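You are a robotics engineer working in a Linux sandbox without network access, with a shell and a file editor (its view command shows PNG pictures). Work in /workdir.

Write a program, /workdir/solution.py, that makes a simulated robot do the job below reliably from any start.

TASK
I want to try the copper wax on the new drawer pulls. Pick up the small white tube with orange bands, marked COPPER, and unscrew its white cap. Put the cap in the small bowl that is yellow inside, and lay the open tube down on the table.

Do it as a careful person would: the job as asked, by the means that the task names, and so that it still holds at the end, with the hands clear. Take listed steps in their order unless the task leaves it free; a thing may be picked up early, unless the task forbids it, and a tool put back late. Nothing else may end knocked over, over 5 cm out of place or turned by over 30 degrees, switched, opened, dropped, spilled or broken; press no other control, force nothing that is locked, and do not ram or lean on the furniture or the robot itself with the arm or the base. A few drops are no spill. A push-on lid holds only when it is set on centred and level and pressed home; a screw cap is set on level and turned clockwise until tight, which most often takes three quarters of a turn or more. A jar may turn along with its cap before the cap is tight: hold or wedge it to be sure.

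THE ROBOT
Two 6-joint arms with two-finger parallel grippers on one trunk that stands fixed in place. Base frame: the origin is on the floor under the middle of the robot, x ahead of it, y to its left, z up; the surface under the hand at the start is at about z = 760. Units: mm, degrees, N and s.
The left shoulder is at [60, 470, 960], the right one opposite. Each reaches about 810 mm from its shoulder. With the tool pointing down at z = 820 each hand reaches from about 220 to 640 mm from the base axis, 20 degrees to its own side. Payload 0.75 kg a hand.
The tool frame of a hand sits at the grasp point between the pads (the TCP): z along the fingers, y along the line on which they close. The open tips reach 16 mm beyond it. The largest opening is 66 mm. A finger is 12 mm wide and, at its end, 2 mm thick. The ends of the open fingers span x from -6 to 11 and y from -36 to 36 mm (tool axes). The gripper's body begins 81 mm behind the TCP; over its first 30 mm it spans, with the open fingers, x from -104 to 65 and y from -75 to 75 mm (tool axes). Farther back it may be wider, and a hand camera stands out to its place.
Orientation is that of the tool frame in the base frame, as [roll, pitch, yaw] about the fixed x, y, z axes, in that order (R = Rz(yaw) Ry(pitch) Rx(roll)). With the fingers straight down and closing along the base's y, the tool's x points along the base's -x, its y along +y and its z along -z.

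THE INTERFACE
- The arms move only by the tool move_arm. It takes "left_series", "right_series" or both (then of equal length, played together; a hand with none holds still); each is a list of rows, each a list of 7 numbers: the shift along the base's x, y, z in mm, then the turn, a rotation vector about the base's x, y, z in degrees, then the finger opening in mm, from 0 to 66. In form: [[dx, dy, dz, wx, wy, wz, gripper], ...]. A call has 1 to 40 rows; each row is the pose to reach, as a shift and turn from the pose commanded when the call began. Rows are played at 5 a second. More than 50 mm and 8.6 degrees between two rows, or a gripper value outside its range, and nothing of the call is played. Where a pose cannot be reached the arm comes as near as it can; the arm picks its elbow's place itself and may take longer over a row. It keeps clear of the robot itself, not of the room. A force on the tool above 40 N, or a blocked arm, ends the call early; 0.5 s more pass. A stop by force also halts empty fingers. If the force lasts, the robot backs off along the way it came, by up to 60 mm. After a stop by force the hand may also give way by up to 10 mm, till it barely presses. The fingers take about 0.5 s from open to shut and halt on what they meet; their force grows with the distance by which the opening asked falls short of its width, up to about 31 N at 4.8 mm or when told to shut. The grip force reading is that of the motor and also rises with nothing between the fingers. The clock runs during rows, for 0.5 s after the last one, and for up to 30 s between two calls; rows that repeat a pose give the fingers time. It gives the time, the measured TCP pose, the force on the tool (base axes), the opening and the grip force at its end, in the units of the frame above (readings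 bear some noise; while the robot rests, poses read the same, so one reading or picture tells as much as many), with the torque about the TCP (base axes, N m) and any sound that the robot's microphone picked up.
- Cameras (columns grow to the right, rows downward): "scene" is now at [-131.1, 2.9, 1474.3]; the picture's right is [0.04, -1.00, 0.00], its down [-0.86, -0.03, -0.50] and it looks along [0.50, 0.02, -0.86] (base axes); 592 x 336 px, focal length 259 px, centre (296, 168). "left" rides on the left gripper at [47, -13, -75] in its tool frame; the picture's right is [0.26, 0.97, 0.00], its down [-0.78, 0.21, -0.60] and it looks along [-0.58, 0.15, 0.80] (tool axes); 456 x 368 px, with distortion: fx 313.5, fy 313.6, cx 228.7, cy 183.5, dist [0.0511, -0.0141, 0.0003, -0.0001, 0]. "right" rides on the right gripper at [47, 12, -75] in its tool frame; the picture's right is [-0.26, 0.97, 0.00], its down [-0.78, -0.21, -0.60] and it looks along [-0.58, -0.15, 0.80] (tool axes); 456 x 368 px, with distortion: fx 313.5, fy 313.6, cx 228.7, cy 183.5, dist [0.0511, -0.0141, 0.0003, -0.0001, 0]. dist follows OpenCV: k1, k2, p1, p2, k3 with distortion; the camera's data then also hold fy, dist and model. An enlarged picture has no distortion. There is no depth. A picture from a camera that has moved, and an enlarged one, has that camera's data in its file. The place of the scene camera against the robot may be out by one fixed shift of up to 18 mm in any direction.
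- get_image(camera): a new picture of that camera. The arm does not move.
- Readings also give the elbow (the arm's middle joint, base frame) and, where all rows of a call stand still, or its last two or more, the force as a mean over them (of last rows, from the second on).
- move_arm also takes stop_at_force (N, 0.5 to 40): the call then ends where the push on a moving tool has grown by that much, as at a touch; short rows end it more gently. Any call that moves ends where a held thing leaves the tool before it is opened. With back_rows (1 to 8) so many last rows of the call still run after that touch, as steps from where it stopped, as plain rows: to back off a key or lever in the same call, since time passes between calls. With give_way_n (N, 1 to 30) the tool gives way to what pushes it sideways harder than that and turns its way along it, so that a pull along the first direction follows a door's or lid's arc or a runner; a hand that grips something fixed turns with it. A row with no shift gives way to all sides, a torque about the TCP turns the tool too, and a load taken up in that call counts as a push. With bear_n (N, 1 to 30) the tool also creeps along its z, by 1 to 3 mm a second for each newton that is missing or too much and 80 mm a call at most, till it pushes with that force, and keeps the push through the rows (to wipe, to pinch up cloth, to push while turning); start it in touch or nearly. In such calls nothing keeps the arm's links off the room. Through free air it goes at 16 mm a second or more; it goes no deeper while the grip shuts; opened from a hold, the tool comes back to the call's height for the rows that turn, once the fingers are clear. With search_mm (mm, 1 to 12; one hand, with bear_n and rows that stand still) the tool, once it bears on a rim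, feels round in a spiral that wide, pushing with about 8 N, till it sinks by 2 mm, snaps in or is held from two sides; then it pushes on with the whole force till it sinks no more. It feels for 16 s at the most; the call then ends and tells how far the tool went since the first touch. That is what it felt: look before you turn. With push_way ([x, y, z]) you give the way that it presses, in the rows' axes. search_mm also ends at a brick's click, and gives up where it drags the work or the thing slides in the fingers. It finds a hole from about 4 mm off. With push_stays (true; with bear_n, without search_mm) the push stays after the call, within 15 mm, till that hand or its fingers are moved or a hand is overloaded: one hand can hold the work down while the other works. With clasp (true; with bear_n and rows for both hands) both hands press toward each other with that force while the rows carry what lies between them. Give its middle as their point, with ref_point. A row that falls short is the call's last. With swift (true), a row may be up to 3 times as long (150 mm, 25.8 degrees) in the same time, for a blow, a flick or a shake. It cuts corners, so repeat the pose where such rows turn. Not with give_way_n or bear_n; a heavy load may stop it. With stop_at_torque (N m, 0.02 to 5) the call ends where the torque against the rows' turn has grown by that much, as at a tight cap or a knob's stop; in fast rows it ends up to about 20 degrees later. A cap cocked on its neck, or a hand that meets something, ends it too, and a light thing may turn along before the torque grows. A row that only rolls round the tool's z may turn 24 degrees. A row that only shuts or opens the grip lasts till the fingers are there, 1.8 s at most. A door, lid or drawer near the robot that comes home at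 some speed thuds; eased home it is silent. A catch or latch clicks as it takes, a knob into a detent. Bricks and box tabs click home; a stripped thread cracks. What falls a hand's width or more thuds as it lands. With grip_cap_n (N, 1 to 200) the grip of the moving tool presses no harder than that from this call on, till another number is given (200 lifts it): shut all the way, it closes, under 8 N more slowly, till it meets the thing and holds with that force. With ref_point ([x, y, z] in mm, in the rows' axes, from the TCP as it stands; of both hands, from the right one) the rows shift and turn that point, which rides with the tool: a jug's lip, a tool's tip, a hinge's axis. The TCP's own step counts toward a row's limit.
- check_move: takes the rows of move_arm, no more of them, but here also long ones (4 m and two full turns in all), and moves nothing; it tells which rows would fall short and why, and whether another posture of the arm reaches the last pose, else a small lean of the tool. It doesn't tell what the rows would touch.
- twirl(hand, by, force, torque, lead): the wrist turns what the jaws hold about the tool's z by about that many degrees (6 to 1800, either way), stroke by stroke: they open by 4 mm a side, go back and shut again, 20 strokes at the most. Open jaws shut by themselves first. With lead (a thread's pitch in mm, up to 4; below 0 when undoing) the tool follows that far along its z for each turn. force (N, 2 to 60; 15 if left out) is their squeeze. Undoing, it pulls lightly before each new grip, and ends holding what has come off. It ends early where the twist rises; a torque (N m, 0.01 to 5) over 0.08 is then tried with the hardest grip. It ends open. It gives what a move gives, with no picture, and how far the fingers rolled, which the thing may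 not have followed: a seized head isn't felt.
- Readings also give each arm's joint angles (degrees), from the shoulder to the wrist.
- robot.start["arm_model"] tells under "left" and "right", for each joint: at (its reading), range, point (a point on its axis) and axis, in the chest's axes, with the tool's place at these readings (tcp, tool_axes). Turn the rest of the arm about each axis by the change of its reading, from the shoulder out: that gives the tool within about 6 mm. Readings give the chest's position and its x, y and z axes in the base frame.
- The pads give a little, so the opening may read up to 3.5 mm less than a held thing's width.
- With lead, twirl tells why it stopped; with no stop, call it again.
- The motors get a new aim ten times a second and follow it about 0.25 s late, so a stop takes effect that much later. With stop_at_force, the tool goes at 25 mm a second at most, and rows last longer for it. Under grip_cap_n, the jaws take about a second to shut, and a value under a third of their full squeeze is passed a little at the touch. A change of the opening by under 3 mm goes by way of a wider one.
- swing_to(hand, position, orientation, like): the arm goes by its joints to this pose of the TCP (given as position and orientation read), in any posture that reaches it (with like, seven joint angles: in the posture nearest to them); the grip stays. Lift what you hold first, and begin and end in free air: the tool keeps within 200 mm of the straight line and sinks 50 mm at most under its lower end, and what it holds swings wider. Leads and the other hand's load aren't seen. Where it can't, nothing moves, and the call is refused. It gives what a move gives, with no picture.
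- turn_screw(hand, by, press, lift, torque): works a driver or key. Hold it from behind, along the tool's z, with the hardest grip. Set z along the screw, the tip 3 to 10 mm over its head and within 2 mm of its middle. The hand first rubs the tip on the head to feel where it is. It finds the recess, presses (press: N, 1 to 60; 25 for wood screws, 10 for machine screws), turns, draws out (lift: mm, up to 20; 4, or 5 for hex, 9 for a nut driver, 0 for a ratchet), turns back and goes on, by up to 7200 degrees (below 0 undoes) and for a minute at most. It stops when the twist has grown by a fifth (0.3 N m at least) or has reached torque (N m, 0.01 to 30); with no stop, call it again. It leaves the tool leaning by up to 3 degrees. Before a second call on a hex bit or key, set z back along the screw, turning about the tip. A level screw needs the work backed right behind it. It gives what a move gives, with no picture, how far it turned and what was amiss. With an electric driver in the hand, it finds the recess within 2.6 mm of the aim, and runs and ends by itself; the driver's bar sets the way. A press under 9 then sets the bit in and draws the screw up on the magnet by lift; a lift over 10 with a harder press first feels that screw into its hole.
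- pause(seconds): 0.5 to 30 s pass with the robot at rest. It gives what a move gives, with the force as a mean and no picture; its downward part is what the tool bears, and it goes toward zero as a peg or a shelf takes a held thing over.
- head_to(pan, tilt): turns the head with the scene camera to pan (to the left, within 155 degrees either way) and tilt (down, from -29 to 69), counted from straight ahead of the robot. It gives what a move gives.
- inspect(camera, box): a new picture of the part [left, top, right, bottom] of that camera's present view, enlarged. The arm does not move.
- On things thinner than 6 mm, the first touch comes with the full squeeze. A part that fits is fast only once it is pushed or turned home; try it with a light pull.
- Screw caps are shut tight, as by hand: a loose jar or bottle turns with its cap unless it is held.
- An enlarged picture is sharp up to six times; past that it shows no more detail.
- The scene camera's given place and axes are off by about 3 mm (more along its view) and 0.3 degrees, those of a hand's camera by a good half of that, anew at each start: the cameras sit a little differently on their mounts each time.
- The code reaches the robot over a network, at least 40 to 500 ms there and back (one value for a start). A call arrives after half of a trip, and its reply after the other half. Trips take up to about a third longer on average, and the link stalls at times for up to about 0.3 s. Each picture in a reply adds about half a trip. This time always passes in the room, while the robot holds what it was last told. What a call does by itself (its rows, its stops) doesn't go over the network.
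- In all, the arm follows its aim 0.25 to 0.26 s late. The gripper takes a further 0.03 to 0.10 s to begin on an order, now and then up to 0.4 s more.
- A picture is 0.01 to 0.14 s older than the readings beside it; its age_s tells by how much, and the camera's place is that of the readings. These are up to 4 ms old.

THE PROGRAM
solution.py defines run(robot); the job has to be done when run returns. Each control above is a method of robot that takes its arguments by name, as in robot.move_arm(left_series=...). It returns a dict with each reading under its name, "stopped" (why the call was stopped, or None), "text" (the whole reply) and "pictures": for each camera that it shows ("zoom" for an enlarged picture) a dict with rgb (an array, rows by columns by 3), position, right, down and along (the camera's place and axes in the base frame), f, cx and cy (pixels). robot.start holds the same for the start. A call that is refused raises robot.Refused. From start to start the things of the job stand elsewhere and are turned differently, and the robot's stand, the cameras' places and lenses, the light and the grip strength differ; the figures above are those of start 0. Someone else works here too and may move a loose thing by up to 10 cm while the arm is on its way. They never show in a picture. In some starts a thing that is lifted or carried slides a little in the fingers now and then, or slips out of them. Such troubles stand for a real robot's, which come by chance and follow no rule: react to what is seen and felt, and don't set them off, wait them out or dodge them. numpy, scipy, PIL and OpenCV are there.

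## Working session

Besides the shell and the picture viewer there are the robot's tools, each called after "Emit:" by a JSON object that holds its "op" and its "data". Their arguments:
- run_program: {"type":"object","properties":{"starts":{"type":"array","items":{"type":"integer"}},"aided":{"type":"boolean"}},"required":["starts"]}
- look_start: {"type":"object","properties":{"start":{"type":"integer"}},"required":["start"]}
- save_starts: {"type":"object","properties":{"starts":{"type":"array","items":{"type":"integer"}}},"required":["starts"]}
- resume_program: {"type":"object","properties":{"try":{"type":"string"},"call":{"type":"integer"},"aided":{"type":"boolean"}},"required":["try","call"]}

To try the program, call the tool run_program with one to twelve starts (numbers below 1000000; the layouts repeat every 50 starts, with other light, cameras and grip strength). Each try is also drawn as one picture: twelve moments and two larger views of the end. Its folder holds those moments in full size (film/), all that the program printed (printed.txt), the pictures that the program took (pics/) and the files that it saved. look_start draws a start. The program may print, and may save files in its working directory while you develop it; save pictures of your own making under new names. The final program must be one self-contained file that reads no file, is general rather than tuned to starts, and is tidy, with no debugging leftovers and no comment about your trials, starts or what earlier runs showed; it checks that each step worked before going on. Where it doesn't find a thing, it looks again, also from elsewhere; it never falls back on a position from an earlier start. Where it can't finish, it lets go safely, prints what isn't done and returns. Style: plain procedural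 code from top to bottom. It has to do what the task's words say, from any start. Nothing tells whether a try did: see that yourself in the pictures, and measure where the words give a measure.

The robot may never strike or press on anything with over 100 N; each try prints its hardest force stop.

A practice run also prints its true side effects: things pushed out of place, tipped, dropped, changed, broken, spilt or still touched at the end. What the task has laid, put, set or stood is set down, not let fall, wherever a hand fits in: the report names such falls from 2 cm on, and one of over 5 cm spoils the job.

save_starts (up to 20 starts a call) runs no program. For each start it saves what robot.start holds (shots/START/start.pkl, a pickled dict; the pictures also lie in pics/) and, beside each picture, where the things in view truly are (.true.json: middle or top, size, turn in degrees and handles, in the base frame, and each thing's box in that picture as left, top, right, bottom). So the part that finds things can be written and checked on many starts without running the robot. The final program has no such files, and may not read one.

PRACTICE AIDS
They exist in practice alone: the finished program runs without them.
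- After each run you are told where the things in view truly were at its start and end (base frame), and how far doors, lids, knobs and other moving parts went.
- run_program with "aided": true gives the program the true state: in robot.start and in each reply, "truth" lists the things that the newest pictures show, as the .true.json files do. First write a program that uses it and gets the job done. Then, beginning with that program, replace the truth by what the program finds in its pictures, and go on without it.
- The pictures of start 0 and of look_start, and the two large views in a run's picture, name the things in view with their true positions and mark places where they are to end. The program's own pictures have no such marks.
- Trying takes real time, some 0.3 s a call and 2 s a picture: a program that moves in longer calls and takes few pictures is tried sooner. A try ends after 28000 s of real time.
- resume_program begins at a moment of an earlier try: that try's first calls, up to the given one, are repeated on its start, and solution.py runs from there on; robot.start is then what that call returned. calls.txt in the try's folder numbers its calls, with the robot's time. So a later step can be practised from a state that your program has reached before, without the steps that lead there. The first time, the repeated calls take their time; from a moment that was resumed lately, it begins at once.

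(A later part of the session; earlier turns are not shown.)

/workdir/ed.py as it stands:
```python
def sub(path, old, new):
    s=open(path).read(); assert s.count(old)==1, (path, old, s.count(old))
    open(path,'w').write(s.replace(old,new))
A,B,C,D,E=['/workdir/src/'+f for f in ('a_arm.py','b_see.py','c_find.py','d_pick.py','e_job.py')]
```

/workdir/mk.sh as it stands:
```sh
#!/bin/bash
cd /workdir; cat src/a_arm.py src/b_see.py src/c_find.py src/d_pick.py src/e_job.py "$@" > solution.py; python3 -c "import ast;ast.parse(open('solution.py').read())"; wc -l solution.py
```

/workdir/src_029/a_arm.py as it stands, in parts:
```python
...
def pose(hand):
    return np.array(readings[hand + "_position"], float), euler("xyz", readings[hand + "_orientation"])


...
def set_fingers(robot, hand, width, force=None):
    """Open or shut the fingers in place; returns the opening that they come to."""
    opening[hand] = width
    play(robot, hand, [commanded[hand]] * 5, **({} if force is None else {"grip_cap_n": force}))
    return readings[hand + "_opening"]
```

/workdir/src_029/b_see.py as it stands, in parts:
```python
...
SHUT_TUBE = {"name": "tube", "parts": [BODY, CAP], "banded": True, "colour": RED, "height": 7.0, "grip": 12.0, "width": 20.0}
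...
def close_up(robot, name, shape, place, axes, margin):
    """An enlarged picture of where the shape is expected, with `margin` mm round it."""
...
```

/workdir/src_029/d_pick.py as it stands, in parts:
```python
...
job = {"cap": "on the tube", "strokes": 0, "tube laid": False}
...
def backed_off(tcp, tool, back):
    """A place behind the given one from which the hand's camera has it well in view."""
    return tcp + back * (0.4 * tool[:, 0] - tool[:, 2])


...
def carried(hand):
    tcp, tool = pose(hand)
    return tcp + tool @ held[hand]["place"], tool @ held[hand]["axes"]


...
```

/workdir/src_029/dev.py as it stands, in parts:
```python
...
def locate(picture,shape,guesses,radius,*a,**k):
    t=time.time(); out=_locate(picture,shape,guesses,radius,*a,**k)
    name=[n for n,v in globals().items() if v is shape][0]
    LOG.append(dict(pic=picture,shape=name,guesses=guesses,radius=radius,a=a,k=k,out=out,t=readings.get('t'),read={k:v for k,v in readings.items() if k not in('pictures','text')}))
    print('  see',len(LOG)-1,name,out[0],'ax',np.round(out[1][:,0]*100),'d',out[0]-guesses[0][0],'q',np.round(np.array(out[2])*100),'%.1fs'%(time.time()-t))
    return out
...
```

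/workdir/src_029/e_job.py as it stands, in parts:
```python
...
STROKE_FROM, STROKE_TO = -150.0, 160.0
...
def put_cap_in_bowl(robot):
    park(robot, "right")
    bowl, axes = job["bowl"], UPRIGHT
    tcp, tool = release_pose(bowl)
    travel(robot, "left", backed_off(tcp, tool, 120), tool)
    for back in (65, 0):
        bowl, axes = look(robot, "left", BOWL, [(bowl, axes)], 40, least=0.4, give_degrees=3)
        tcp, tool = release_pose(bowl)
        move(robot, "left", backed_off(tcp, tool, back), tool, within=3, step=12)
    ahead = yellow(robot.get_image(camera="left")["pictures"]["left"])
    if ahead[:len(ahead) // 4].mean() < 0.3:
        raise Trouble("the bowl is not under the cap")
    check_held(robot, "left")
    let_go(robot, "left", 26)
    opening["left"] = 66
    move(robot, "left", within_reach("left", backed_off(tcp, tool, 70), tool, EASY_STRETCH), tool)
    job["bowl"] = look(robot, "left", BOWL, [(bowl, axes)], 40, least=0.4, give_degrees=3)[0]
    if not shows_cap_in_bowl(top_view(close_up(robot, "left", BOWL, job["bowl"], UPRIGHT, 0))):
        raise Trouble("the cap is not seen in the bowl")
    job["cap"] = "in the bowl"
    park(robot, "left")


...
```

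View /workdir/pics/m.png

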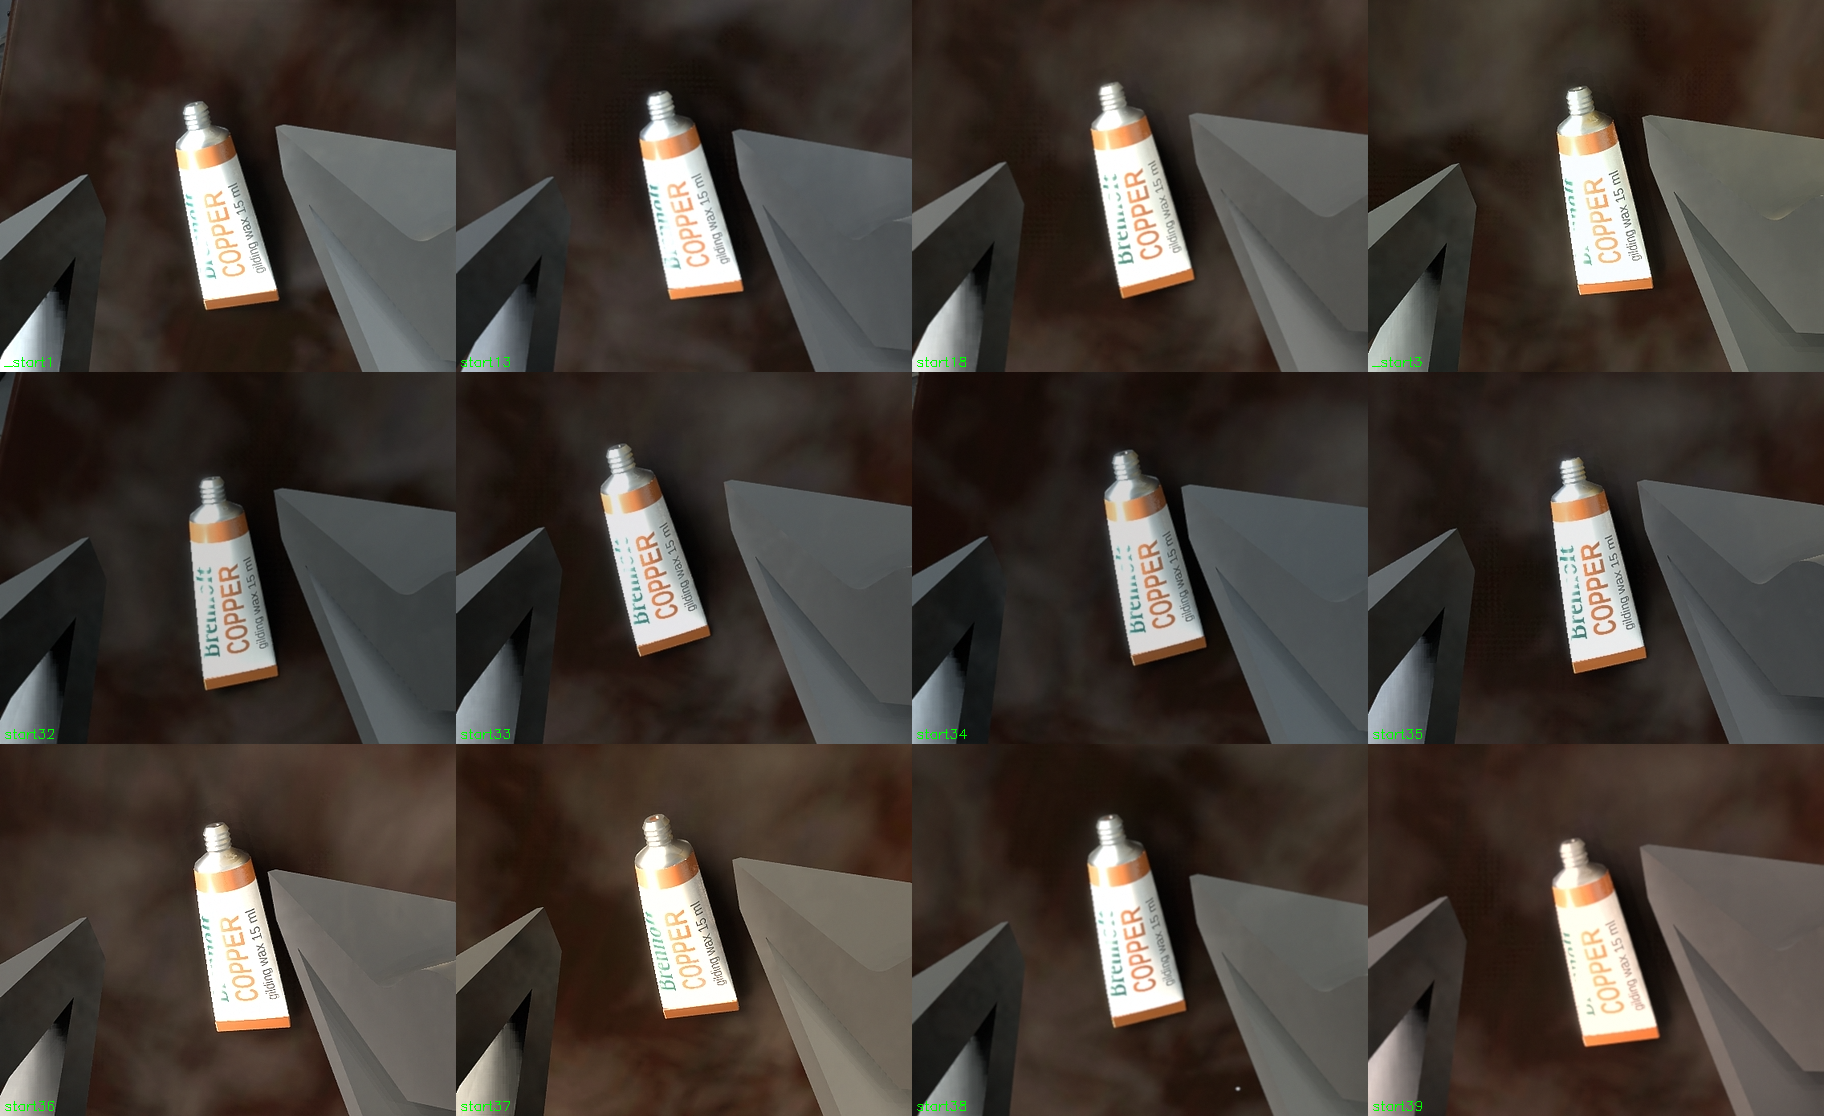

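```bash
cd /workdir; awk '/check_cap off/{f=1} f' runs/029_start13/trace.txt | cut -c1-150 | head -22; awk '/ 870.\] err/{f=1} f' runs/029_start13/trace.txt | grep -A1 "^t=.* left" | cut -c1-130 | head -16
cat > src/t_drop2.py <<'EOF'

import zlib
MODE=[None]; DONE=[0]
def drop(robot,hand):
    DONE[0]+=1; print('TEST: mode',MODE[0],'dropping from',hand)
    set_fingers(robot,hand,34); set_fingers(robot,hand,0)
_run2=run
def run(robot):
    MODE[0]=TESTMODES.get(round(robot.start['left_position'][0]),0); print(robot.start['left_position'])
    _run2(robot)
_rl=roll_left_wrist
def roll_left_wrist(robot,to):
    if not DONE[0] and to==STROKE_TO and (MODE[0],job['strokes']) in (('right_stroke1',1),('right_stroke2',2)): drop(robot,'right')
    if not DONE[0] and to==STROKE_FROM and (MODE[0],job['strokes']) in (('right_between',1),): drop(robot,'right')
    _rl(robot,to)
_pc=put_cap_in_bowl
def put_cap_in_bowl(robot):
    if not DONE[0] and MODE[0]=='open_tube': drop(robot,'right')
    _pc(robot)
_ms=measure_from_the_side
def measure_from_the_side(robot,*a):
    if not DONE[0] and MODE[0]=='held_out': drop(robot,'right')
    return _ms(robot,*a)
_rp=release_pose
NR=[0]
def release_pose(b):
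    NR[0]+=1
    if not DONE[0] and MODE[0]=='over_bowl' and NR[0]==3: drop(ROBOT[0],'left')
    return _rp(b)
ROBOT=[None]
_w=work
def work(robot):
    ROBOT[0]=robot; _w(robot)
EOF
python3 - <<'EOF'
import pickle
for s in (2,4,5,6,8,9,10,11):
    try: print(s,pickle.load(open(f'/workdir/shots/{s}/start.pkl','rb'))['left_position'])
    except Exception as e: print(s,e)
EOF
```

```text
    check_cap off
    check_held True left [ 0.   0.  11.6] [ -0.  -0. 100.] [  0. 100.  -0.]
t=219 right [ 421. -190.  870.] err [ 1.4  0.8 -2.3] [-0.5  0.3  0.1] F [16.9, 7.7, -8.7] open 20.4 6.0 calls 1
t=227 left [468. 197. 909.] err [ 0.9 -1.4  1.8] [-0.3 -0.2 -0.2] F [-5.0, 3.6, 1.1] open 13.9 32.9 calls 2
  see 35 BOWL [509.8 172.5 806.1] ax [ 9.  7. 99.] d [2.4 2.4 0.1] q [69.  0.  0.] 0.2s
t=231 left [488. 187. 854.] err [ 0.6 -0.4  0.7] [-0.1 -0.  -0. ] F [8.0, -4.1, 0.0] open 13.9 33.6 calls 2
  see 36 BOWL [515.6 175.6 806.7] ax [ 9.  7. 99.] d [5.8 3.1 0.6] q [67.  0.  0.] 0.2s
t=242 left [516. 176. 789.] err [ 2.6 -0.7  3.5] [-0.3 -0.5  0.3] F [-13.3, 8.7, -0.9] open 14.0 32.6 calls 6
    check_held True left [ 0.   0.  11.6] [ -0.  -0. 100.] [  0. 100.  -0.]
    set_fingers ('left', 26, None, 25.9, 0.0)
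t=247 left [518. 175. 828.] err [ 0.2  0.4 -2.8] [ 0.1  0.4 -0. ] F [2.4, -1.5, -7.5] open 25.9 0.2 calls 1
t=248 left [492. 191. 859.] err [-1.3  0.9 -2.3] [0.1 0.1 0.1] F [20.0, -11.5, -3.1] open 66.0 0.0 calls 1
  see 37 BOWL [517.  174.6 807.2] ax [ 9.  7. 99.] d [ 1.4 -1.   0.5] q [82.  0.  0.] 0.1s
  inbowl 38 True
t=254 left [ 300.  400. 1000.] err [1.2 0.1 2. ] [-0.1 -0.2 -0.4] F [11.1, -4.2, 2.6] open 66.0 0.1 calls 1
    free_spot [420.6 -59.4 760. ]
t=258 right [416. -52. 850.] err [ 0.8 -2.7  0.8] [-0.1  0.1 -0.1] F [-16.1, -15.5, 0.9] open 20.4 6.2 calls 1
t=260 right [416. -52. 806.] err [0.6 0.5 2.1] [ 0.4 -0.2 -0.3] F [5.2, 3.6, 4.9] open 20.4 5.3 calls 1
  see 39 OPEN_TUBE [421.6 -59.8 797.7] ax [-55.  83.   8.] d [ 0.4 -0.9 -1.2] q [ 75.  74. 100.] 1.1s
    check_held True right [-11.3  -0.5   7.9] [99.2  1.9 12.8] [ -2.1 -95.2  30.5]
t=264 right [416. -51. 785.] err [1.  0.3 1.2] [ 0.4 -0.1 -0.1] F [3.4, 1.9, 4.5] open 20.4 5.4 calls 1
t=267 right [416. -51. 777.] err [-0.8 -0.9 -0.4] [-0.1  0.5 -0. ] F [-6.2, -7.1, -0.7] open 20.4 5.7 calls 2
t=124 left [356.  32. 883.] err [ 0.7  1.5 -1.6] [-0.2 -0.2 -0.1] F [5.1, -5.5, 1.4] open 66.0 0.0 calls 2
  see 18 SHUT_TUBE [441.7 -32.7 857.8] ax [-21.  49.  85.] d [23.5 26.1 -0.7] q [ 59. 100.  85.] 1.7s
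t=129 left [408.  43. 906.] err [-1.6  0.1 -1.1] [ 0.2  0.4 -0.2] F [-1.1, 0.9, -0.9] open 66.0 0.0 calls 2
  see 19 SHUT_TUBE [434.  -45.3 870.1] ax [-21.  51.  84.] d [ -7.7 -12.6  12.3] q [ 69. 100.  99.] 1.0s
t=133 left [410.  13. 930.] err [0.5 0.6 0.6] [ 0.1 -0.2 -0.1] F [6.9, -7.4, 2.0] open 66.0 0.1 calls 2
  see 20 SHUT_TUBE [428.1 -47.5 869.3] ax [-20.  51.  84.] d [-5.9 -2.3 -0.8] q [57. 92. 98.] 1.6s
t=138 left [415. -14. 924.] err [ 0.4  0.3 -0. ] [0.3 0.1 0.3] F [-2.2, 3.1, -1.4] open 35.9 0.1 calls 2
  see 21 SHUT_TUBE [426.2 -45.8 869.6] ax [-20.  51.  84.] d [-1.9  1.8  0.3] q [ 53. 100.  95.] 0.3s
t=142 left [416. -20. 911.] err [ 0.2 -0.8  1.3] [-0.4  0.1  0.2] F [3.9, -5.5, -1.2] open 35.9 0.1 calls 3
  see 22 SHUT_TUBE [428.4 -46.8 868.6] ax [-19.  50.  84.] d [ 2.3 -1.1 -1. ] q [66. 95. 91.] 0.2s
t=146 left [419. -22. 910.] err [-0.1  0.8 -0.5] [ 0.   0.3 -0.1] F [-4.7, 2.9, -3.1] open 35.9 0.1 calls 2
  see 23 SHUT_TUBE [428.4 -46.6 869. ] ax [-19.  50.  84.] d [-0.1  0.2  0.4] q [58. 94. 94.] 0.2s
--
t=167 left [417. -17. 920.] err [-1.4 -0.6 -6.2] [ 0.4  0.4 -0.1] F [16.9, -24.0, -5.1] open 13.8 33.4 calls 1
  see 25 SHUT_TUBE [416.3 -53.7 865.5] ax [-30.  46.  84.] d [-0.2  0.2  0.3] q [69. 42. 98.] 1.2s
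--
2 [335.1, 114.8, 1007.2]
4 [331.0, 125.5, 1015.2]
5 [341.5, 94.1, 1019.3]
6 [286.9, 43.6, 1057.3]
8 [277.1, 85.0, 1061.7]
9 [381.5, 170.2, 968.6]
10 [340.0, 100.3, 1035.3]
11 [323.6, 145.2, 1062.5]
```

```bash
cd /workdir; python3 - <<'EOF'
from ed import *
sub(E,'backed_off(tcp, tool, back), tool, within=3, step=12)','backed_off(tcp, tool, back), tool, within=6, step=12)')
sub('/workdir/src/t_drop2.py',"TESTMODES.get(round(","TESTMODES.get(int(")
open('/workdir/src/t_drop2.py','a').write("TESTMODES={335:'right_stroke1',331:'right_stroke2',341:'right_between',286:'open_tube',277:'held_out',381:'over_bowl',340:'right_stroke2',323:'open_tube'}\n")
EOF
./mk.sh src/dev.py src/t_drop2.py
```

```text
1166 solution.py
```

Emit:
{"op": "run_program", "data": {"starts": [2,4,5,6,8,9,10,11]}}

```text
start 2: the program ran to its end; ended at 266 s after 145 calls; force stops 0; side effects: none; picture: runs/030_start2/film.png
truly, at the start (base frame, mm): copper wax tube middle [462.0, -23.0, 767.0], turned -135.0 degrees; small bowl middle [331.0, 120.0, 783.0], turned -77.0 degrees; tube cap middle [435.0, 3.0, 772.0], turned -135.0 degrees; empty sleeve middle [610.0, -278.0, 761.0]; pull sleeve middle [670.0, -93.0, 770.0]; wrapped cup pull middle [672.0, -104.0, 772.0], turned 100.0 degrees; pull sleeve middle [677.0, 82.0, 770.0]; wrapped cup pull middle [680.0, 93.0, 772.0], turned -110.0 degrees; cup pull middle [670.0, 218.0, 771.0], turned 10.0 degrees
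truly, at the end (base frame, mm): copper wax tube middle [425.0, -63.0, 767.0], turned -142.0 degrees; small bowl middle [331.0, 120.0, 783.0], turned -77.0 degrees; tube cap middle [333.0, 122.0, 774.0], turned -49.0 degrees; empty sleeve middle [610.0, -278.0, 761.0]
[335.1, 114.8, 1007.2]
TEST: mode right_stroke1 dropping from right x1
Done: the cap is in the bowl and the open tube lies on the table. x1

start 4: the program ran to its end; ended at 285 s after 150 calls; force stops 0; side effects: none; picture: runs/030_start4/film.png
truly, at the start (base frame, mm): copper wax tube middle [512.0, 27.0, 767.0], turned -135.0 degrees; small bowl middle [395.0, 214.0, 783.0], turned -130.0 degrees; tube cap middle [485.0, 53.0, 772.0], turned -135.0 degrees; empty sleeve middle [660.0, -228.0, 761.0]; pull sleeve middle [720.0, -43.0, 770.0]; wrapped cup pull middle [722.0, -54.0, 772.0], turned 100.0 degrees
truly, at the end (base frame, mm): copper wax tube middle [417.0, -57.0, 767.0], turned -142.0 degrees; small bowl middle [395.0, 214.0, 783.0], turned -130.0 degrees; tube cap middle [393.0, 213.0, 774.0], turned -45.0 degrees
[331.0, 125.5, 1015.2]
TEST: mode right_stroke2 dropping from right x1
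Done: the cap is in the bowl and the open tube lies on the table. x1

start 5: the program ran to its end; ended at 368 s after 206 calls; force stops 0; side effects: none; picture: runs/030_start5/film.png
truly, at the start (base frame, mm): copper wax tube middle [462.0, -23.0, 767.0], turned -135.0 degrees; small bowl middle [461.0, 113.0, 783.0], turned 177.0 degrees; empty sleeve middle [610.0, -278.0, 761.0]; pull sleeve middle [677.0, 82.0, 770.0]; wrapped cup pull middle [680.0, 93.0, 772.0], turned -110.0 degrees; pull sleeve middle [670.0, -93.0, 770.0]; wrapped cup pull middle [672.0, -104.0, 772.0], turned 100.0 degrees; cup pull middle [670.0, 218.0, 771.0], turned 10.0 degrees
truly, at the end (base frame, mm): copper wax tube middle [423.0, -61.0, 767.0], turned 31.0 degrees; small bowl middle [461.0, 113.0, 783.0], turned 177.0 degrees; tube cap middle [461.0, 113.0, 774.0], turned 126.0 degrees; empty sleeve middle [610.0, -278.0, 761.0]
[341.5, 94.1, 1019.3]
TEST: mode right_between dropping from right x1
Trouble: the left hand has missed the cap x1
Done: the cap is in the bowl and the open tube lies on the table. x1

start 6: the program ran to its end; ended at 243 s after 147 calls; force stops 0; side effects: none; picture: runs/030_start6/film.png
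truly, at the start (base frame, mm): copper wax tube middle [462.0, -73.0, 767.0], turned -135.0 degrees; small bowl middle [428.0, 81.0, 783.0], turned -54.0 degrees; tube cap middle [435.0, -47.0, 772.0], turned -135.0 degrees; empty sleeve middle [610.0, -328.0, 761.0]; pull sleeve middle [669.0, -143.0, 770.0]; wrapped cup pull middle [672.0, -154.0, 772.0], turned 100.0 degrees; pull sleeve middle [677.0, 32.0, 770.0]; wrapped cup pull middle [680.0, 43.0, 772.0], turned -110.0 degrees
truly, at the end (base frame, mm): copper wax tube middle [416.0, -63.0, 767.0], turned -3.0 degrees; small bowl middle [428.0, 81.0, 783.0], turned -54.0 degrees; empty sleeve middle [610.0, -328.0, 761.0]
[286.9, 43.6, 1057.3]
TEST: mode open_tube dropping from right x1
Trouble: the tube is not in the right hand x1
Done: the cap is in the bowl and the open tube lies on the table. x1

start 8: the program ran to its end; ended at 293 s after 193 calls; force stops 0; side effects: none; picture: runs/030_start8/film.png
truly, at the start (base frame, mm): copper wax tube middle [462.0, -23.0, 767.0], turned -135.0 degrees; small bowl middle [415.0, 240.0, 783.0], turned -7.0 degrees; tube cap middle [435.0, 3.0, 772.0], turned -135.0 degrees; empty sleeve middle [610.0, -278.0, 761.0]; pull sleeve middle [670.0, -93.0, 770.0]; wrapped cup pull middle [672.0, -104.0, 772.0], turned 100.0 degrees
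truly, at the end (base frame, mm): copper wax tube middle [425.0, -62.0, 767.0], turned 35.0 degrees; small bowl middle [415.0, 240.0, 783.0], turned -7.0 degrees; tube cap middle [413.0, 240.0, 774.0], turned 179.0 degrees; empty sleeve middle [610.0, -278.0, 761.0]
[277.1, 85.0, 1061.7]
TEST: mode held_out dropping from right x1
Trouble: the left hand does not see the tube where it should be x1
Done: the cap is in the bowl and the open tube lies on the table. x1

start 9: the program ran to its end; ended at 275 s after 162 calls; force stops 0; side effects: none; picture: runs/030_start9/film.png
truly, at the start (base frame, mm): copper wax tube middle [462.0, -23.0, 767.0], turned -135.0 degrees; small bowl middle [392.0, 218.0, 783.0], turned -16.0 degrees; tube cap middle [435.0, 3.0, 772.0], turned -135.0 degrees; cup pull middle [669.0, 218.0, 771.0], turned 10.0 degrees; wrapped cup pull middle [680.0, 93.0, 772.0], turned -110.0 degrees; pull sleeve middle [677.0, 82.0, 770.0]; empty sleeve middle [610.0, -278.0, 761.0]; pull sleeve middle [670.0, -93.0, 770.0]; wrapped cup pull middle [672.0, -104.0, 772.0], turned 100.0 degrees; cup pull middle [736.0, 309.0, 771.0], turned -168.0 degrees
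truly, at the end (base frame, mm): copper wax tube middle [420.0, -64.0, 767.0], turned -149.0 degrees; small bowl middle [392.0, 218.0, 783.0], turned -16.0 degrees; tube cap middle [376.0, 232.0, 774.0], turned -36.0 degrees; empty sleeve middle [610.0, -278.0, 761.0]
[381.5, 170.2, 968.6]
TEST: mode over_bowl dropping from left x1
Trouble: the cap is not in the left hand x1
Done: the cap is in the bowl and the open tube lies on the table. x1

start 10: the program ran to its end; ended at 486 s after 305 calls; force stops 1, the hardest at 40 N; side effects: none; picture: runs/030_start10/film.png
truly, at the start (base frame, mm): copper wax tube middle [462.0, -23.0, 767.0], turned -135.0 degrees; small bowl middle [444.0, 249.0, 783.0], turned -69.0 degrees; tube cap middle [435.0, 3.0, 772.0], turned -135.0 degrees; empty sleeve middle [610.0, -278.0, 761.0]; pull sleeve middle [670.0, -93.0, 770.0]; wrapped cup pull middle [672.0, -104.0, 772.0], turned 100.0 degrees; pull sleeve middle [677.0, 82.0, 770.0]; wrapped cup pull middle [680.0, 93.0, 772.0], turned -110.0 degrees; cup pull middle [670.0, 218.0, 771.0], turned 10.0 degrees
truly, at the end (base frame, mm): copper wax tube middle [425.0, -60.0, 767.0], turned -145.0 degrees; small bowl middle [444.0, 248.0, 783.0], turned -69.0 degrees; tube cap middle [451.0, 244.0, 774.0], turned -95.0 degrees; empty sleeve middle [610.0, -278.0, 761.0]
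[340.0, 100.3, 1035.3]
Trouble: the left hand was stopped: stopped in row 3 (left hand): the force on the tool passed its limit at 40 N (the re x1
Trouble: the left hand has missed the cap x2
Trouble: the tube sat badly in the hand x1
TEST: mode right_stroke2 dropping from right x1
Done: the cap is in the bowl and the open tube lies on the table. x1

start 11: the program ran to its end; ended at 414 s after 220 calls; force stops 0; side effects: none; picture: runs/030_start11/film.png
truly, at the start (base frame, mm): copper wax tube middle [462.0, 27.0, 767.0], turned -135.0 degrees; small bowl middle [407.0, 208.0, 783.0], turned 77.0 degrees; tube cap middle [435.0, 53.0, 772.0], turned -135.0 degrees; empty sleeve middle [610.0, -228.0, 761.0]
truly, at the end (base frame, mm): copper wax tube middle [421.0, -56.0, 767.0], turned 52.0 degrees; small bowl middle [407.0, 208.0, 783.0], turned 77.0 degrees; tube cap middle [404.0, 209.0, 774.0], turned -31.0 degrees; empty sleeve middle [610.0, -228.0, 761.0]; cross screwdriver middle [650.0, -550.0, 775.0], turned -80.0 degrees
[323.6, 145.2, 1062.5]
TEST: mode open_tube dropping from right x1
Trouble: the tube is not in the right hand x1
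Done: the cap is in the bowl and the open tube lies on the table. x1
```

```bash
cd /workdir; grep -vE "free_spot|plan_grip|BOWL|stops so far" runs/030_start10/trace.txt | awk '/ 870.\] err/{f=1} f' | cut -c1-150 | head -100
```

```text
t=168 right [421. -59. 870.] err [ 0.8 -0.5  0. ] [-0.2 -0.6  0.2] F [11.3, 5.1, -2.2] open 19.7 23.5 calls 2
  see 26 SHUT_TUBE [422.2 -59.2 857.2] ax [-33.  47.  81.] d [-0.5  0.3  0.1] q [ 52. 100.  98.] 1.1s
    check_held True right [-11.2   0.9   6.2] [99.3  1.1 11.9] [ -0.8 -98.7  16. ]
t=175 left [359.  31. 883.] err [0.7 0.9 1.3] [ 0.  -0.2 -0. ] F [2.0, -4.0, -1.9] open 65.9 0.1 calls 2
  see 27 SHUT_TUBE [436.9 -55.  845.7] ax [-29.  42.  86.] d [ 14.7   4.2 -11.5] q [ 62.  91. 100.] 1.6s
t=179 left [390.  12. 896.] err [-1.4  0.6  0.4] [-0.1 -0.2 -0.2] F [2.4, -3.2, 0.0] open 65.9 0.0 calls 2
  see 28 SHUT_TUBE [433.5 -56.7 847.7] ax [-29.  42.  86.] d [-3.4 -1.7  2. ] q [76. 91. 99.] 1.2s
t=183 left [399.  -7. 910.] err [ 0.7  1.4 -0.2] [0.1 0.1 0. ] F [-0.2, -1.2, -1.6] open 65.9 0.0 calls 2
  see 29 SHUT_TUBE [432.1 -57.1 848.2] ax [-29.  42.  86.] d [-1.4 -0.4  0.4] q [69. 96. 95.] 1.2s
t=186 left [413. -29. 904.] err [-0.8 -0.1  1.7] [ 0.1  0.  -0. ] F [-4.3, 6.5, -2.7] open 36.0 0.1 calls 2
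  see 30 SHUT_TUBE [430.8 -57.2 849.4] ax [-29.  42.  86.] d [-1.3 -0.1  1.3] q [ 66. 100.  93.] 0.3s
t=189 left [416. -36. 892.] err [ 0.9 -0.7  0.5] [-0.2 -0.   0.1] F [-3.9, 5.6, -2.5] open 36.0 0.1 calls 2
  see 31 SHUT_TUBE [431.5 -57.7 850.1] ax [-29.  42.  86.] d [ 0.7 -0.6  0.7] q [64. 97. 95.] 0.3s
    set_fingers ('left', 0, 200.0, 0.0, 18.8)
Trouble: the left hand has missed the cap
   STOCK t 195.9 on the tube {'left': 'tube', 'right': 'tube'}
    set_fingers ('left', 36, None, 36.0, 0.2)
t=202 left [409. -22. 923.] err [-0.2 -0.3 -2.2] [ 0.1  0.3 -0.1] F [11.8, -18.6, -3.8] open 36.0 0.1 calls 1
t=211 left [ 300.  400. 1000.] err [ 0.9 -0.9  0.6] [-0.1 -0.5 -0.4] F [11.4, -4.3, 2.7] open 36.0 0.0 calls 2
t=214 right [ 421. -190.  870.] err [ 0.8  0.  -3. ] [-0.4  0.1  0. ] F [16.0, 6.1, -8.5] open 18.1 23.8 calls 1
  see 34 SHUT_TUBE [ 423.2 -191.1  854.3] ax [-47.  65.  60.] d [ 0.9 -1.7  0.1] q [ 55. 100.  90.] 0.7s
    check_held True right [-12.    0.7   4.5] [91.4 -0.4 40.5] [-18.6 -89.2  41.2]
  see 36 SHUT_TUBE [ 422.8 -191.4  854.6] ax [-47.  65.  60.] d [-0.5 -0.3  0.3] q [ 53. 100.  93.] 0.8s
    check_held True right [-11.7   0.1   4.3] [91.6 -0.4 40.2] [-18.2 -89.5  40.8]
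t=221 right [421. -59. 870.] err [-0.7 -0.2 -0.7] [-0.2 -0.2  0.1] F [-2.0, -1.0, -0.7] open 18.1 24.0 calls 2
  see 37 SHUT_TUBE [419.4 -57.6 856.8] ax [-33.  48.  81.] d [ 0.5  0.4 -0.2] q [ 50. 100.  96.] 0.6s
    check_held True right [-11.9   0.7   4.4] [91.4 -0.4 40.6] [-18.3 -89.7  40.3]
t=228 left [357.  33. 882.] err [ 0.6  1.8 -0.6] [0.1 0.1 0.1] F [-1.9, 1.0, -1.0] open 65.9 0.0 calls 2
  see 38 SHUT_TUBE [434.7 -52.7 846.5] ax [-29.  42.  86.] d [ 15.2   4.9 -10.2] q [ 69.  95. 100.] 1.2s
t=232 left [389.  15. 896.] err [-0.3  0.4  0.3] [ 0.1  0.1 -0.3] F [-2.5, 3.1, -1.0] open 65.9 0.1 calls 2
  see 39 SHUT_TUBE [431.1 -54.3 848.7] ax [-29.  43.  86.] d [-3.5 -1.6  2.2] q [97. 91. 96.] 0.7s
t=235 left [397.  -4. 911.] err [ 0.7  1.2 -0.5] [0.1 0.2 0.4] F [-1.3, 1.0, -2.8] open 65.9 0.1 calls 2
  see 40 SHUT_TUBE [429.8 -54.6 849.3] ax [-28.  43.  86.] d [-1.3 -0.3  0.6] q [96. 96. 97.] 0.7s
t=238 left [411. -26. 905.] err [0.7 0.3 0.6] [-0.1  0.1 -0. ] F [-8.3, 10.7, -3.2] open 35.8 0.1 calls 2
  see 41 SHUT_TUBE [428.9 -54.9 850.3] ax [-28.  43.  86.] d [-0.9 -0.3  1. ] q [ 87. 100.  96.] 0.2s
t=241 left [415. -34. 893.] err [0.8 0.2 0.8] [ 0.1  0.  -0. ] F [-8.8, 12.2, -3.3] open 35.8 0.1 calls 2
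  see 42 SHUT_TUBE [429.3 -55.2 850.6] ax [-28.  43.  86.] d [ 0.4 -0.3  0.4] q [ 83.  98. 100.] 0.2s
    set_fingers ('left', 0, 200.0, 0.1, 19.0)
Trouble: the left hand has missed the cap
   STOCK t 247.3 on the tube {'left': 'tube', 'right': 'tube'}
    set_fingers ('left', 36, None, 36.0, 0.1)
t=254 left [408. -18. 925.] err [ 0.9 -1.4 -1.7] [0.1 0.3 0. ] F [12.3, -17.9, -2.7] open 36.0 0.1 calls 1
t=262 left [ 300.  400. 1000.] err [ 1.2 -1.6  0.6] [-0.1 -0.4  0.1] F [11.4, -4.0, 2.6] open 36.0 0.0 calls 2
t=266 right [ 421. -190.  870.] err [ 0.5  1.1 -2. ] [-0.3  0.1 -0. ] F [17.1, 5.8, -9.6] open 18.1 24.2 calls 1
  see 45 SHUT_TUBE [ 422.1 -188.   855.1] ax [-42.  57.  71.] d [ 1.5 -1.  -0.4] q [ 47. 100.  88.] 0.7s
    check_held True right [-12.6   1.4   2.8] [83.6 -2.3 54.8] [-27.2 -88.5  37.8]
  see 47 SHUT_TUBE [ 421.5 -188.3  855.3] ax [-42.  57.  71.] d [-0.6 -0.3  0.2] q [50. 97. 93.] 0.7s
    check_held True right [-12.4   0.7   2.8] [83.5 -2.2 55. ] [-28.5 -87.3  39.7]
t=273 right [415. -53. 850.] err [-1.7 -1.4 -1.8] [-0.   0.4  0.3] F [-1.6, -2.6, -6.8] open 18.1 24.0 calls 1
t=275 right [415. -53. 812.] err [ 0.5 -0.3  2.6] [ 0.2 -0.1  0.3] F [5.1, 2.9, 4.1] open 18.1 23.8 calls 1
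  see 48 SHUT_TUBE [423.3 -60.6 809.6] ax [-59.  80.  -4.] d [ 2.1 -1.   4.8] q [46. 97. 60.] 0.7s
  see 49 SHUT_TUBE [420.7 -61.2 806. ] ax [-54.  84.   1.] d [-0.4 -1.6  1.2] q [43. 94. 35.] 1.3s
    check_held False right [-12.4   0.7   2.8] [83.5 -2.2 55. ] [-28.5 -87.3  39.7]
t=280 right [415. -53. 790.] err [-0.1 -1.2  0. ] [-0.1  0.2  0.2] F [-14.7, -12.9, 5.4] open 18.1 23.6 calls 1
t=282 right [415. -53. 782.] err [0.1 0.5 1. ] [ 0.3 -0.  -0. ] F [5.5, 4.1, -1.8] open 18.1 24.2 calls 2
    set_fingers ('right', 36.0, None, 36.0, 0.0)
t=287 right [427. -69. 811.] err [-0.7  0.7 -1.7] [-0.3  0.4 -0.1] F [9.2, 8.3, -7.6] open 36.0 0.1 calls 1
t=288 right [427. -69. 860.] err [ 0.3  0.3 -0.5] [ 0.  -0.1 -0.1] F [-3.4, -1.9, -8.3] open 36.0 0.1 calls 1
  see 50 SHUT_TUBE [423.7 -62.1 769.7] ax [-59.  80.  11.] d [ 3.  -3.2  1. ] q [ 99. 100.  98.] 1.0s
Trouble: the tube sat badly in the hand
   STOCK t 288.5 on the tube {'left': None, 'right': None}
    set_fingers ('right', 36, None, 36.0, 0.0)
t=296 right [440. -85. 891.] err [-0.5  0.7 -0.1] [-0.   0.2  0.1] F [2.2, 1.8, -8.3] open 36.0 0.0 calls 1
t=301 right [ 300. -400. 1000.] err [0.3 1.3 1.7] [ 0.5 -0.4  0. ] F [12.8, 3.4, 2.4] open 36.0 0.1 calls 1
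  see 54 SHUT_TUBE [413.9 -55.3 782.2] ax [-58.  81.  11.] d [-12.6   2.9  15.2] q [ 99. 100.  88.] 1.0s
t=317 right [411. -36. 868.] err [ 0.8 -1.6  1.2] [ 0.2  0.2 -0. ] F [-16.8, -19.0, 0.0] open 66.0 0.0 calls 1
  see 55 SHUT_TUBE [424.7 -60.5 771. ] ax [-59.  80.  10.] d [-0.8 -4.   4. ] q [100. 100.  88.] 0.7s
t=321 right [414. -47. 824.] err [-0.7  1.7  1.9] [ 0.5 -0.3 -0.1] F [-5.3, -4.4, -1.8] open 35.8 0.1 calls 2
  see 56 SHUT_TUBE [424.4 -59.6 770. ] ax [-59.  80.  10.] d [-0.2  0.9 -1. ] q [100.  98.  91.] 0.8s
t=324 right [417. -49. 796.] err [0.5 0.9 1.5] [ 0.3 -0.1 -0.1] F [9.9, 8.9, -0.9] open 35.8 0.1 calls 2
  see 57 SHUT_TUBE [423.9 -59.2 769. ] ax [-59.  80.  10.] d [-0.5  0.4 -1. ] q [100. 100.  95.] 0.8s
t=328 right [418. -51. 780.] err [-0.9 -0.3  0.6] [-0.1  0.2  0.1] F [-1.4, -1.7, 0.6] open 35.8 0.0 calls 2
  see 58 SHUT_TUBE [423.9 -58.9 768.7] ax [-59.  80.  10.] d [ 0.   0.4 -0.4] q [100. 100.  98.] 0.9s
t=331 right [418. -51. 777.] err [1.1 0.9 1.3] [ 0.3 -0.4 -0.1] F [-5.0, -6.0, 4.1] open 35.8 0.1 calls 1
    set_fingers ('right', 0, 200.0, 19.7, 23.9)
  see 59 SHUT_TUBE [425.7 -57.8 768.9] ax [-57.  82.   9.] d [1.7 1.1 0.2] q [ 60. 100.  97.] 1.3s
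    check_held True right [-11.9   0.7   6.9] [99.2  2.7 12.3] [  0.8 -98.8  15.4]
t=337 right [419. -50. 850.] err [0.7 0.7 0. ] [ 0.1 -0.1 -0. ] F [7.9, 7.6, -5.0] open 19.7 23.6 calls 1
  see 60 SHUT_TUBE [426.2 -56.9 840.7] ax [-57.  82.   9.] d [-0.1  0.2 -0.1] q [ 53. 100. 100.] 0.9s
    check_held True right [-11.7   0.7   7.1] [99.2  2.6 12.2] [  0.8 -98.9  14.9]
  see 61 SHUT_TUBE [426.3 -57.  841. ] ax [-57.  82.   9.] d [ 0.1 -0.1  0.4] q [ 52. 100.  97.] 1.1s
    check_held True right [-11.7   0.7   6.7] [99.2  2.6 12.3] [  0.7 -98.8  15.5]
t=344 right [421. -59. 870.] err [-0.1 -0.6 -0.5] [-0.3 -0.2  0.4] F [-5.6, -2.8, -1.3] open 18.8 24.1 calls 2
  see 62 SHUT_TUBE [420.  -58.  855.2] ax [-35.  46.  82.] d [-1.1  1.2 -0.9] q [52. 98. 98.] 1.1s
    check_held True right [-11.7   0.5   8.5] [99.3  0.  12. ] [ -2.7 -97.4  22.6]
t=351 left [354.  30. 881.] err [0.3 1.9 0.5] [ 0.1 -0.1 -0.1] F [1.3, -4.1, -0.7] open 66.1 0.1 calls 2
  see 63 SHUT_TUBE [436.6 -52.5 844. ] ax [-31.  40.  86.] d [ 16.5   5.5 -11.2] q [65. 95. 97.] 1.9s
t=355 left [387.  12. 894.] err [-0.   1.2  0.6] [-0.1  0.  -0. ] F [1.7, -3.2, 0.4] open 66.1 0.0 calls 2
  see 64 SHUT_TUBE [433.1 -54.5 845.7] ax [-31.  40.  86.] d [-3.5 -2.   1.7] q [82. 88. 97.] 1.3s
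t=359 left [397.  -7. 908.] err [ 0.5  1.8 -0.3] [-0.   0.3  0.4] F [-0.6, -1.4, -1.2] open 66.1 0.1 calls 2
  see 65 SHUT_TUBE [431.1 -54.9 846.3] ax [-31.  41.  86.] d [-2.  -0.4  0.6] q [85. 96. 95.] 1.1s
t=363 left [411. -28. 903.] err [0.6 1.2 0.3] [ 0.  0. -0.] F [-3.5, 4.6, -2.9] open 36.2 0.1 calls 2
  see 66 SHUT_TUBE [430.4 -55.1 847.4] ax [-31.  41.  86.] d [-0.6 -0.3  1.1] q [ 76. 100.  94.] 0.2s
t=366 left [415. -35. 890.] err [ 0.4 -0.   1.3] [ 0.  0. -0.] F [-8.8, 11.3, -3.2] open 36.2 0.1 calls 2
  see 67 SHUT_TUBE [430.8 -55.7 847.7] ax [-30.  41.  86.] d [ 0.4 -0.6  0.3] q [70. 97. 98.] 0.2s
    set_fingers ('left', 0, 200.0, 12.5, 24.1)
    set_fingers ('right', 0, 6.0, 18.6, 7.3)
  see 68 SHUT_TUBE [423.7 -59.7 856.9] ax [-32.  49.  81.] d [ 2.3 -0.6  1.6] q [46. 37. 83.] 0.7s
    check_held True right [-11.3   2.1   6.1] [99.1  4.5 12.5] [ -0.9 -91.6  40. ]
t=385 left [411. -33. 902.] err [-0.2  0.1 -6.4] [ 0.5  0.5 -0.1] F [16.6, -22.6, -5.5] open 12.4 24.2 calls 1
```

```bash
cd /workdir; grep -vE "BOWL|stops so far" runs/030_start10/trace.txt | head -24 | cut -c1-170
cat > src/t_roll.py <<'EOF'

_rl=roll_left_wrist
def roll_left_wrist(robot,to):
    if to!=STROKE_FROM: return _rl(robot,to)
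    place,axes=carried('left'); tcp0=pose('left')[0]
    for a in (-75,-120,-150,-75,0,75,150):
        _rl(robot,a)
        tcp,tool=pose('left')
        pic=close_up(robot,'left',SHUT_TUBE,place,axes,12)
        p,R,q=locate(pic,SHUT_TUBE,[(place,axes)],15,give_degrees=2)
        print('ROLL',a,'read drift',tcp-tcp0,'cap in tool',tool.T@(p+R[:,0]*39-tcp),np.round(np.array(q)*100))
    raise SystemError('test over')
_run3=run
def run(robot):
    try: _run3(robot)
    except SystemError: pass
EOF
./mk.sh src/dev.py src/t_roll.py
```

```text
  see 1 SHUT_TUBE [452.3 -18.4 780.8] ax [-70.  70.  11.] d [-11.5   1.   13.8] q [100. 100.  92.] 1.3s
    free_spot [420.6 -59.4 760. ]
    plan_grip ('right', 18.5, (0, 12, -6))
    plan_grip ('right', 18.5, (0, 12, -6))
    plan_grip ('left', 5.0, (0, -16, 0))
    plan_grip ('right', 11.0, (0, 0, -10))
    plan_grip ('left', 5.0, (0, -16, 0))
t=20 left [413.  32. 851.] err [0.1 0.9 2. ] [0.3 0.1 0.2] F [-11.5, 15.1, 2.5] open 66.2 0.0 calls 1
  see 2 SHUT_TUBE [466.9 -17.2 759.3] ax [-74.  66.  16.] d [ 3.3  1.6 -7.7] q [100. 100.  96.] 1.1s
    plan_grip ('left', 5.0, (0, -20, 0))
t=25 left [434.  12. 803.] err [-1.1  1.1  0. ] [ 0.2  0.2 -0.1] F [-7.6, 10.3, -1.4] open 35.9 0.2 calls 2
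  see 3 SHUT_TUBE [470.2 -18.4 759.4] ax [-74.  66.  16.] d [ 3.3 -1.2  0.1] q [100. 100. 100.] 1.1s
t=30 left [451.  -1. 783.] err [ 0.3  0.2 -0.2] [ 0.2  0.1 -0.1] F [-5.2, 6.2, -0.7] open 35.9 0.0 calls 3
  see 4 SHUT_TUBE [470.2 -19.5 760.3] ax [-74.  66.  16.] d [-0.  -1.1  0.9] q [ 99.  97. 100.] 1.3s
t=38 left [459.  -9. 772.] err [-0.4 -2.2  5.2] [-0.1  0.1 -0.1] F [5.2, -5.3, 1.8] open 36.0 0.2 calls 5
Trouble: the left hand was stopped: stopped in row 3 (left hand): the force on the tool passed its limit at 40 N (the readings are from after the stop); the commanded pos
   STOCK t 37.9 on the tube {'left': None, 'right': None}
    set_fingers ('left', 36, None, 36.1, 0.0)
t=44 left [449.  -3. 810.] err [-0.5  0.9 -6. ] [0.2 0.4 0.3] F [15.7, -19.9, -6.9] open 36.1 0.1 calls 1
t=46 left [449.  -2. 850.] err [-0.8  1.9 -5.5] [0.7 0.4 0.1] F [-0.9, 1.3, -8.1] open 36.1 0.1 calls 1
t=51 left [ 300.  400. 1000.] err [ 0.6 -0.6  0.2] [-0.2 -0.4  0.1] F [13.0, -3.7, 2.1] open 36.1 0.0 calls 1
  see 8 SHUT_TUBE [452.3 -18.4 780.8] ax [-70.  70.  11.] d [-11.5   1.   13.8] q [100. 100.  92.] 1.2s
    free_spot [420.6 -59.4 760. ]
    plan_grip ('right', 18.5, (0, 12, -6))
1148 solution.py
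```

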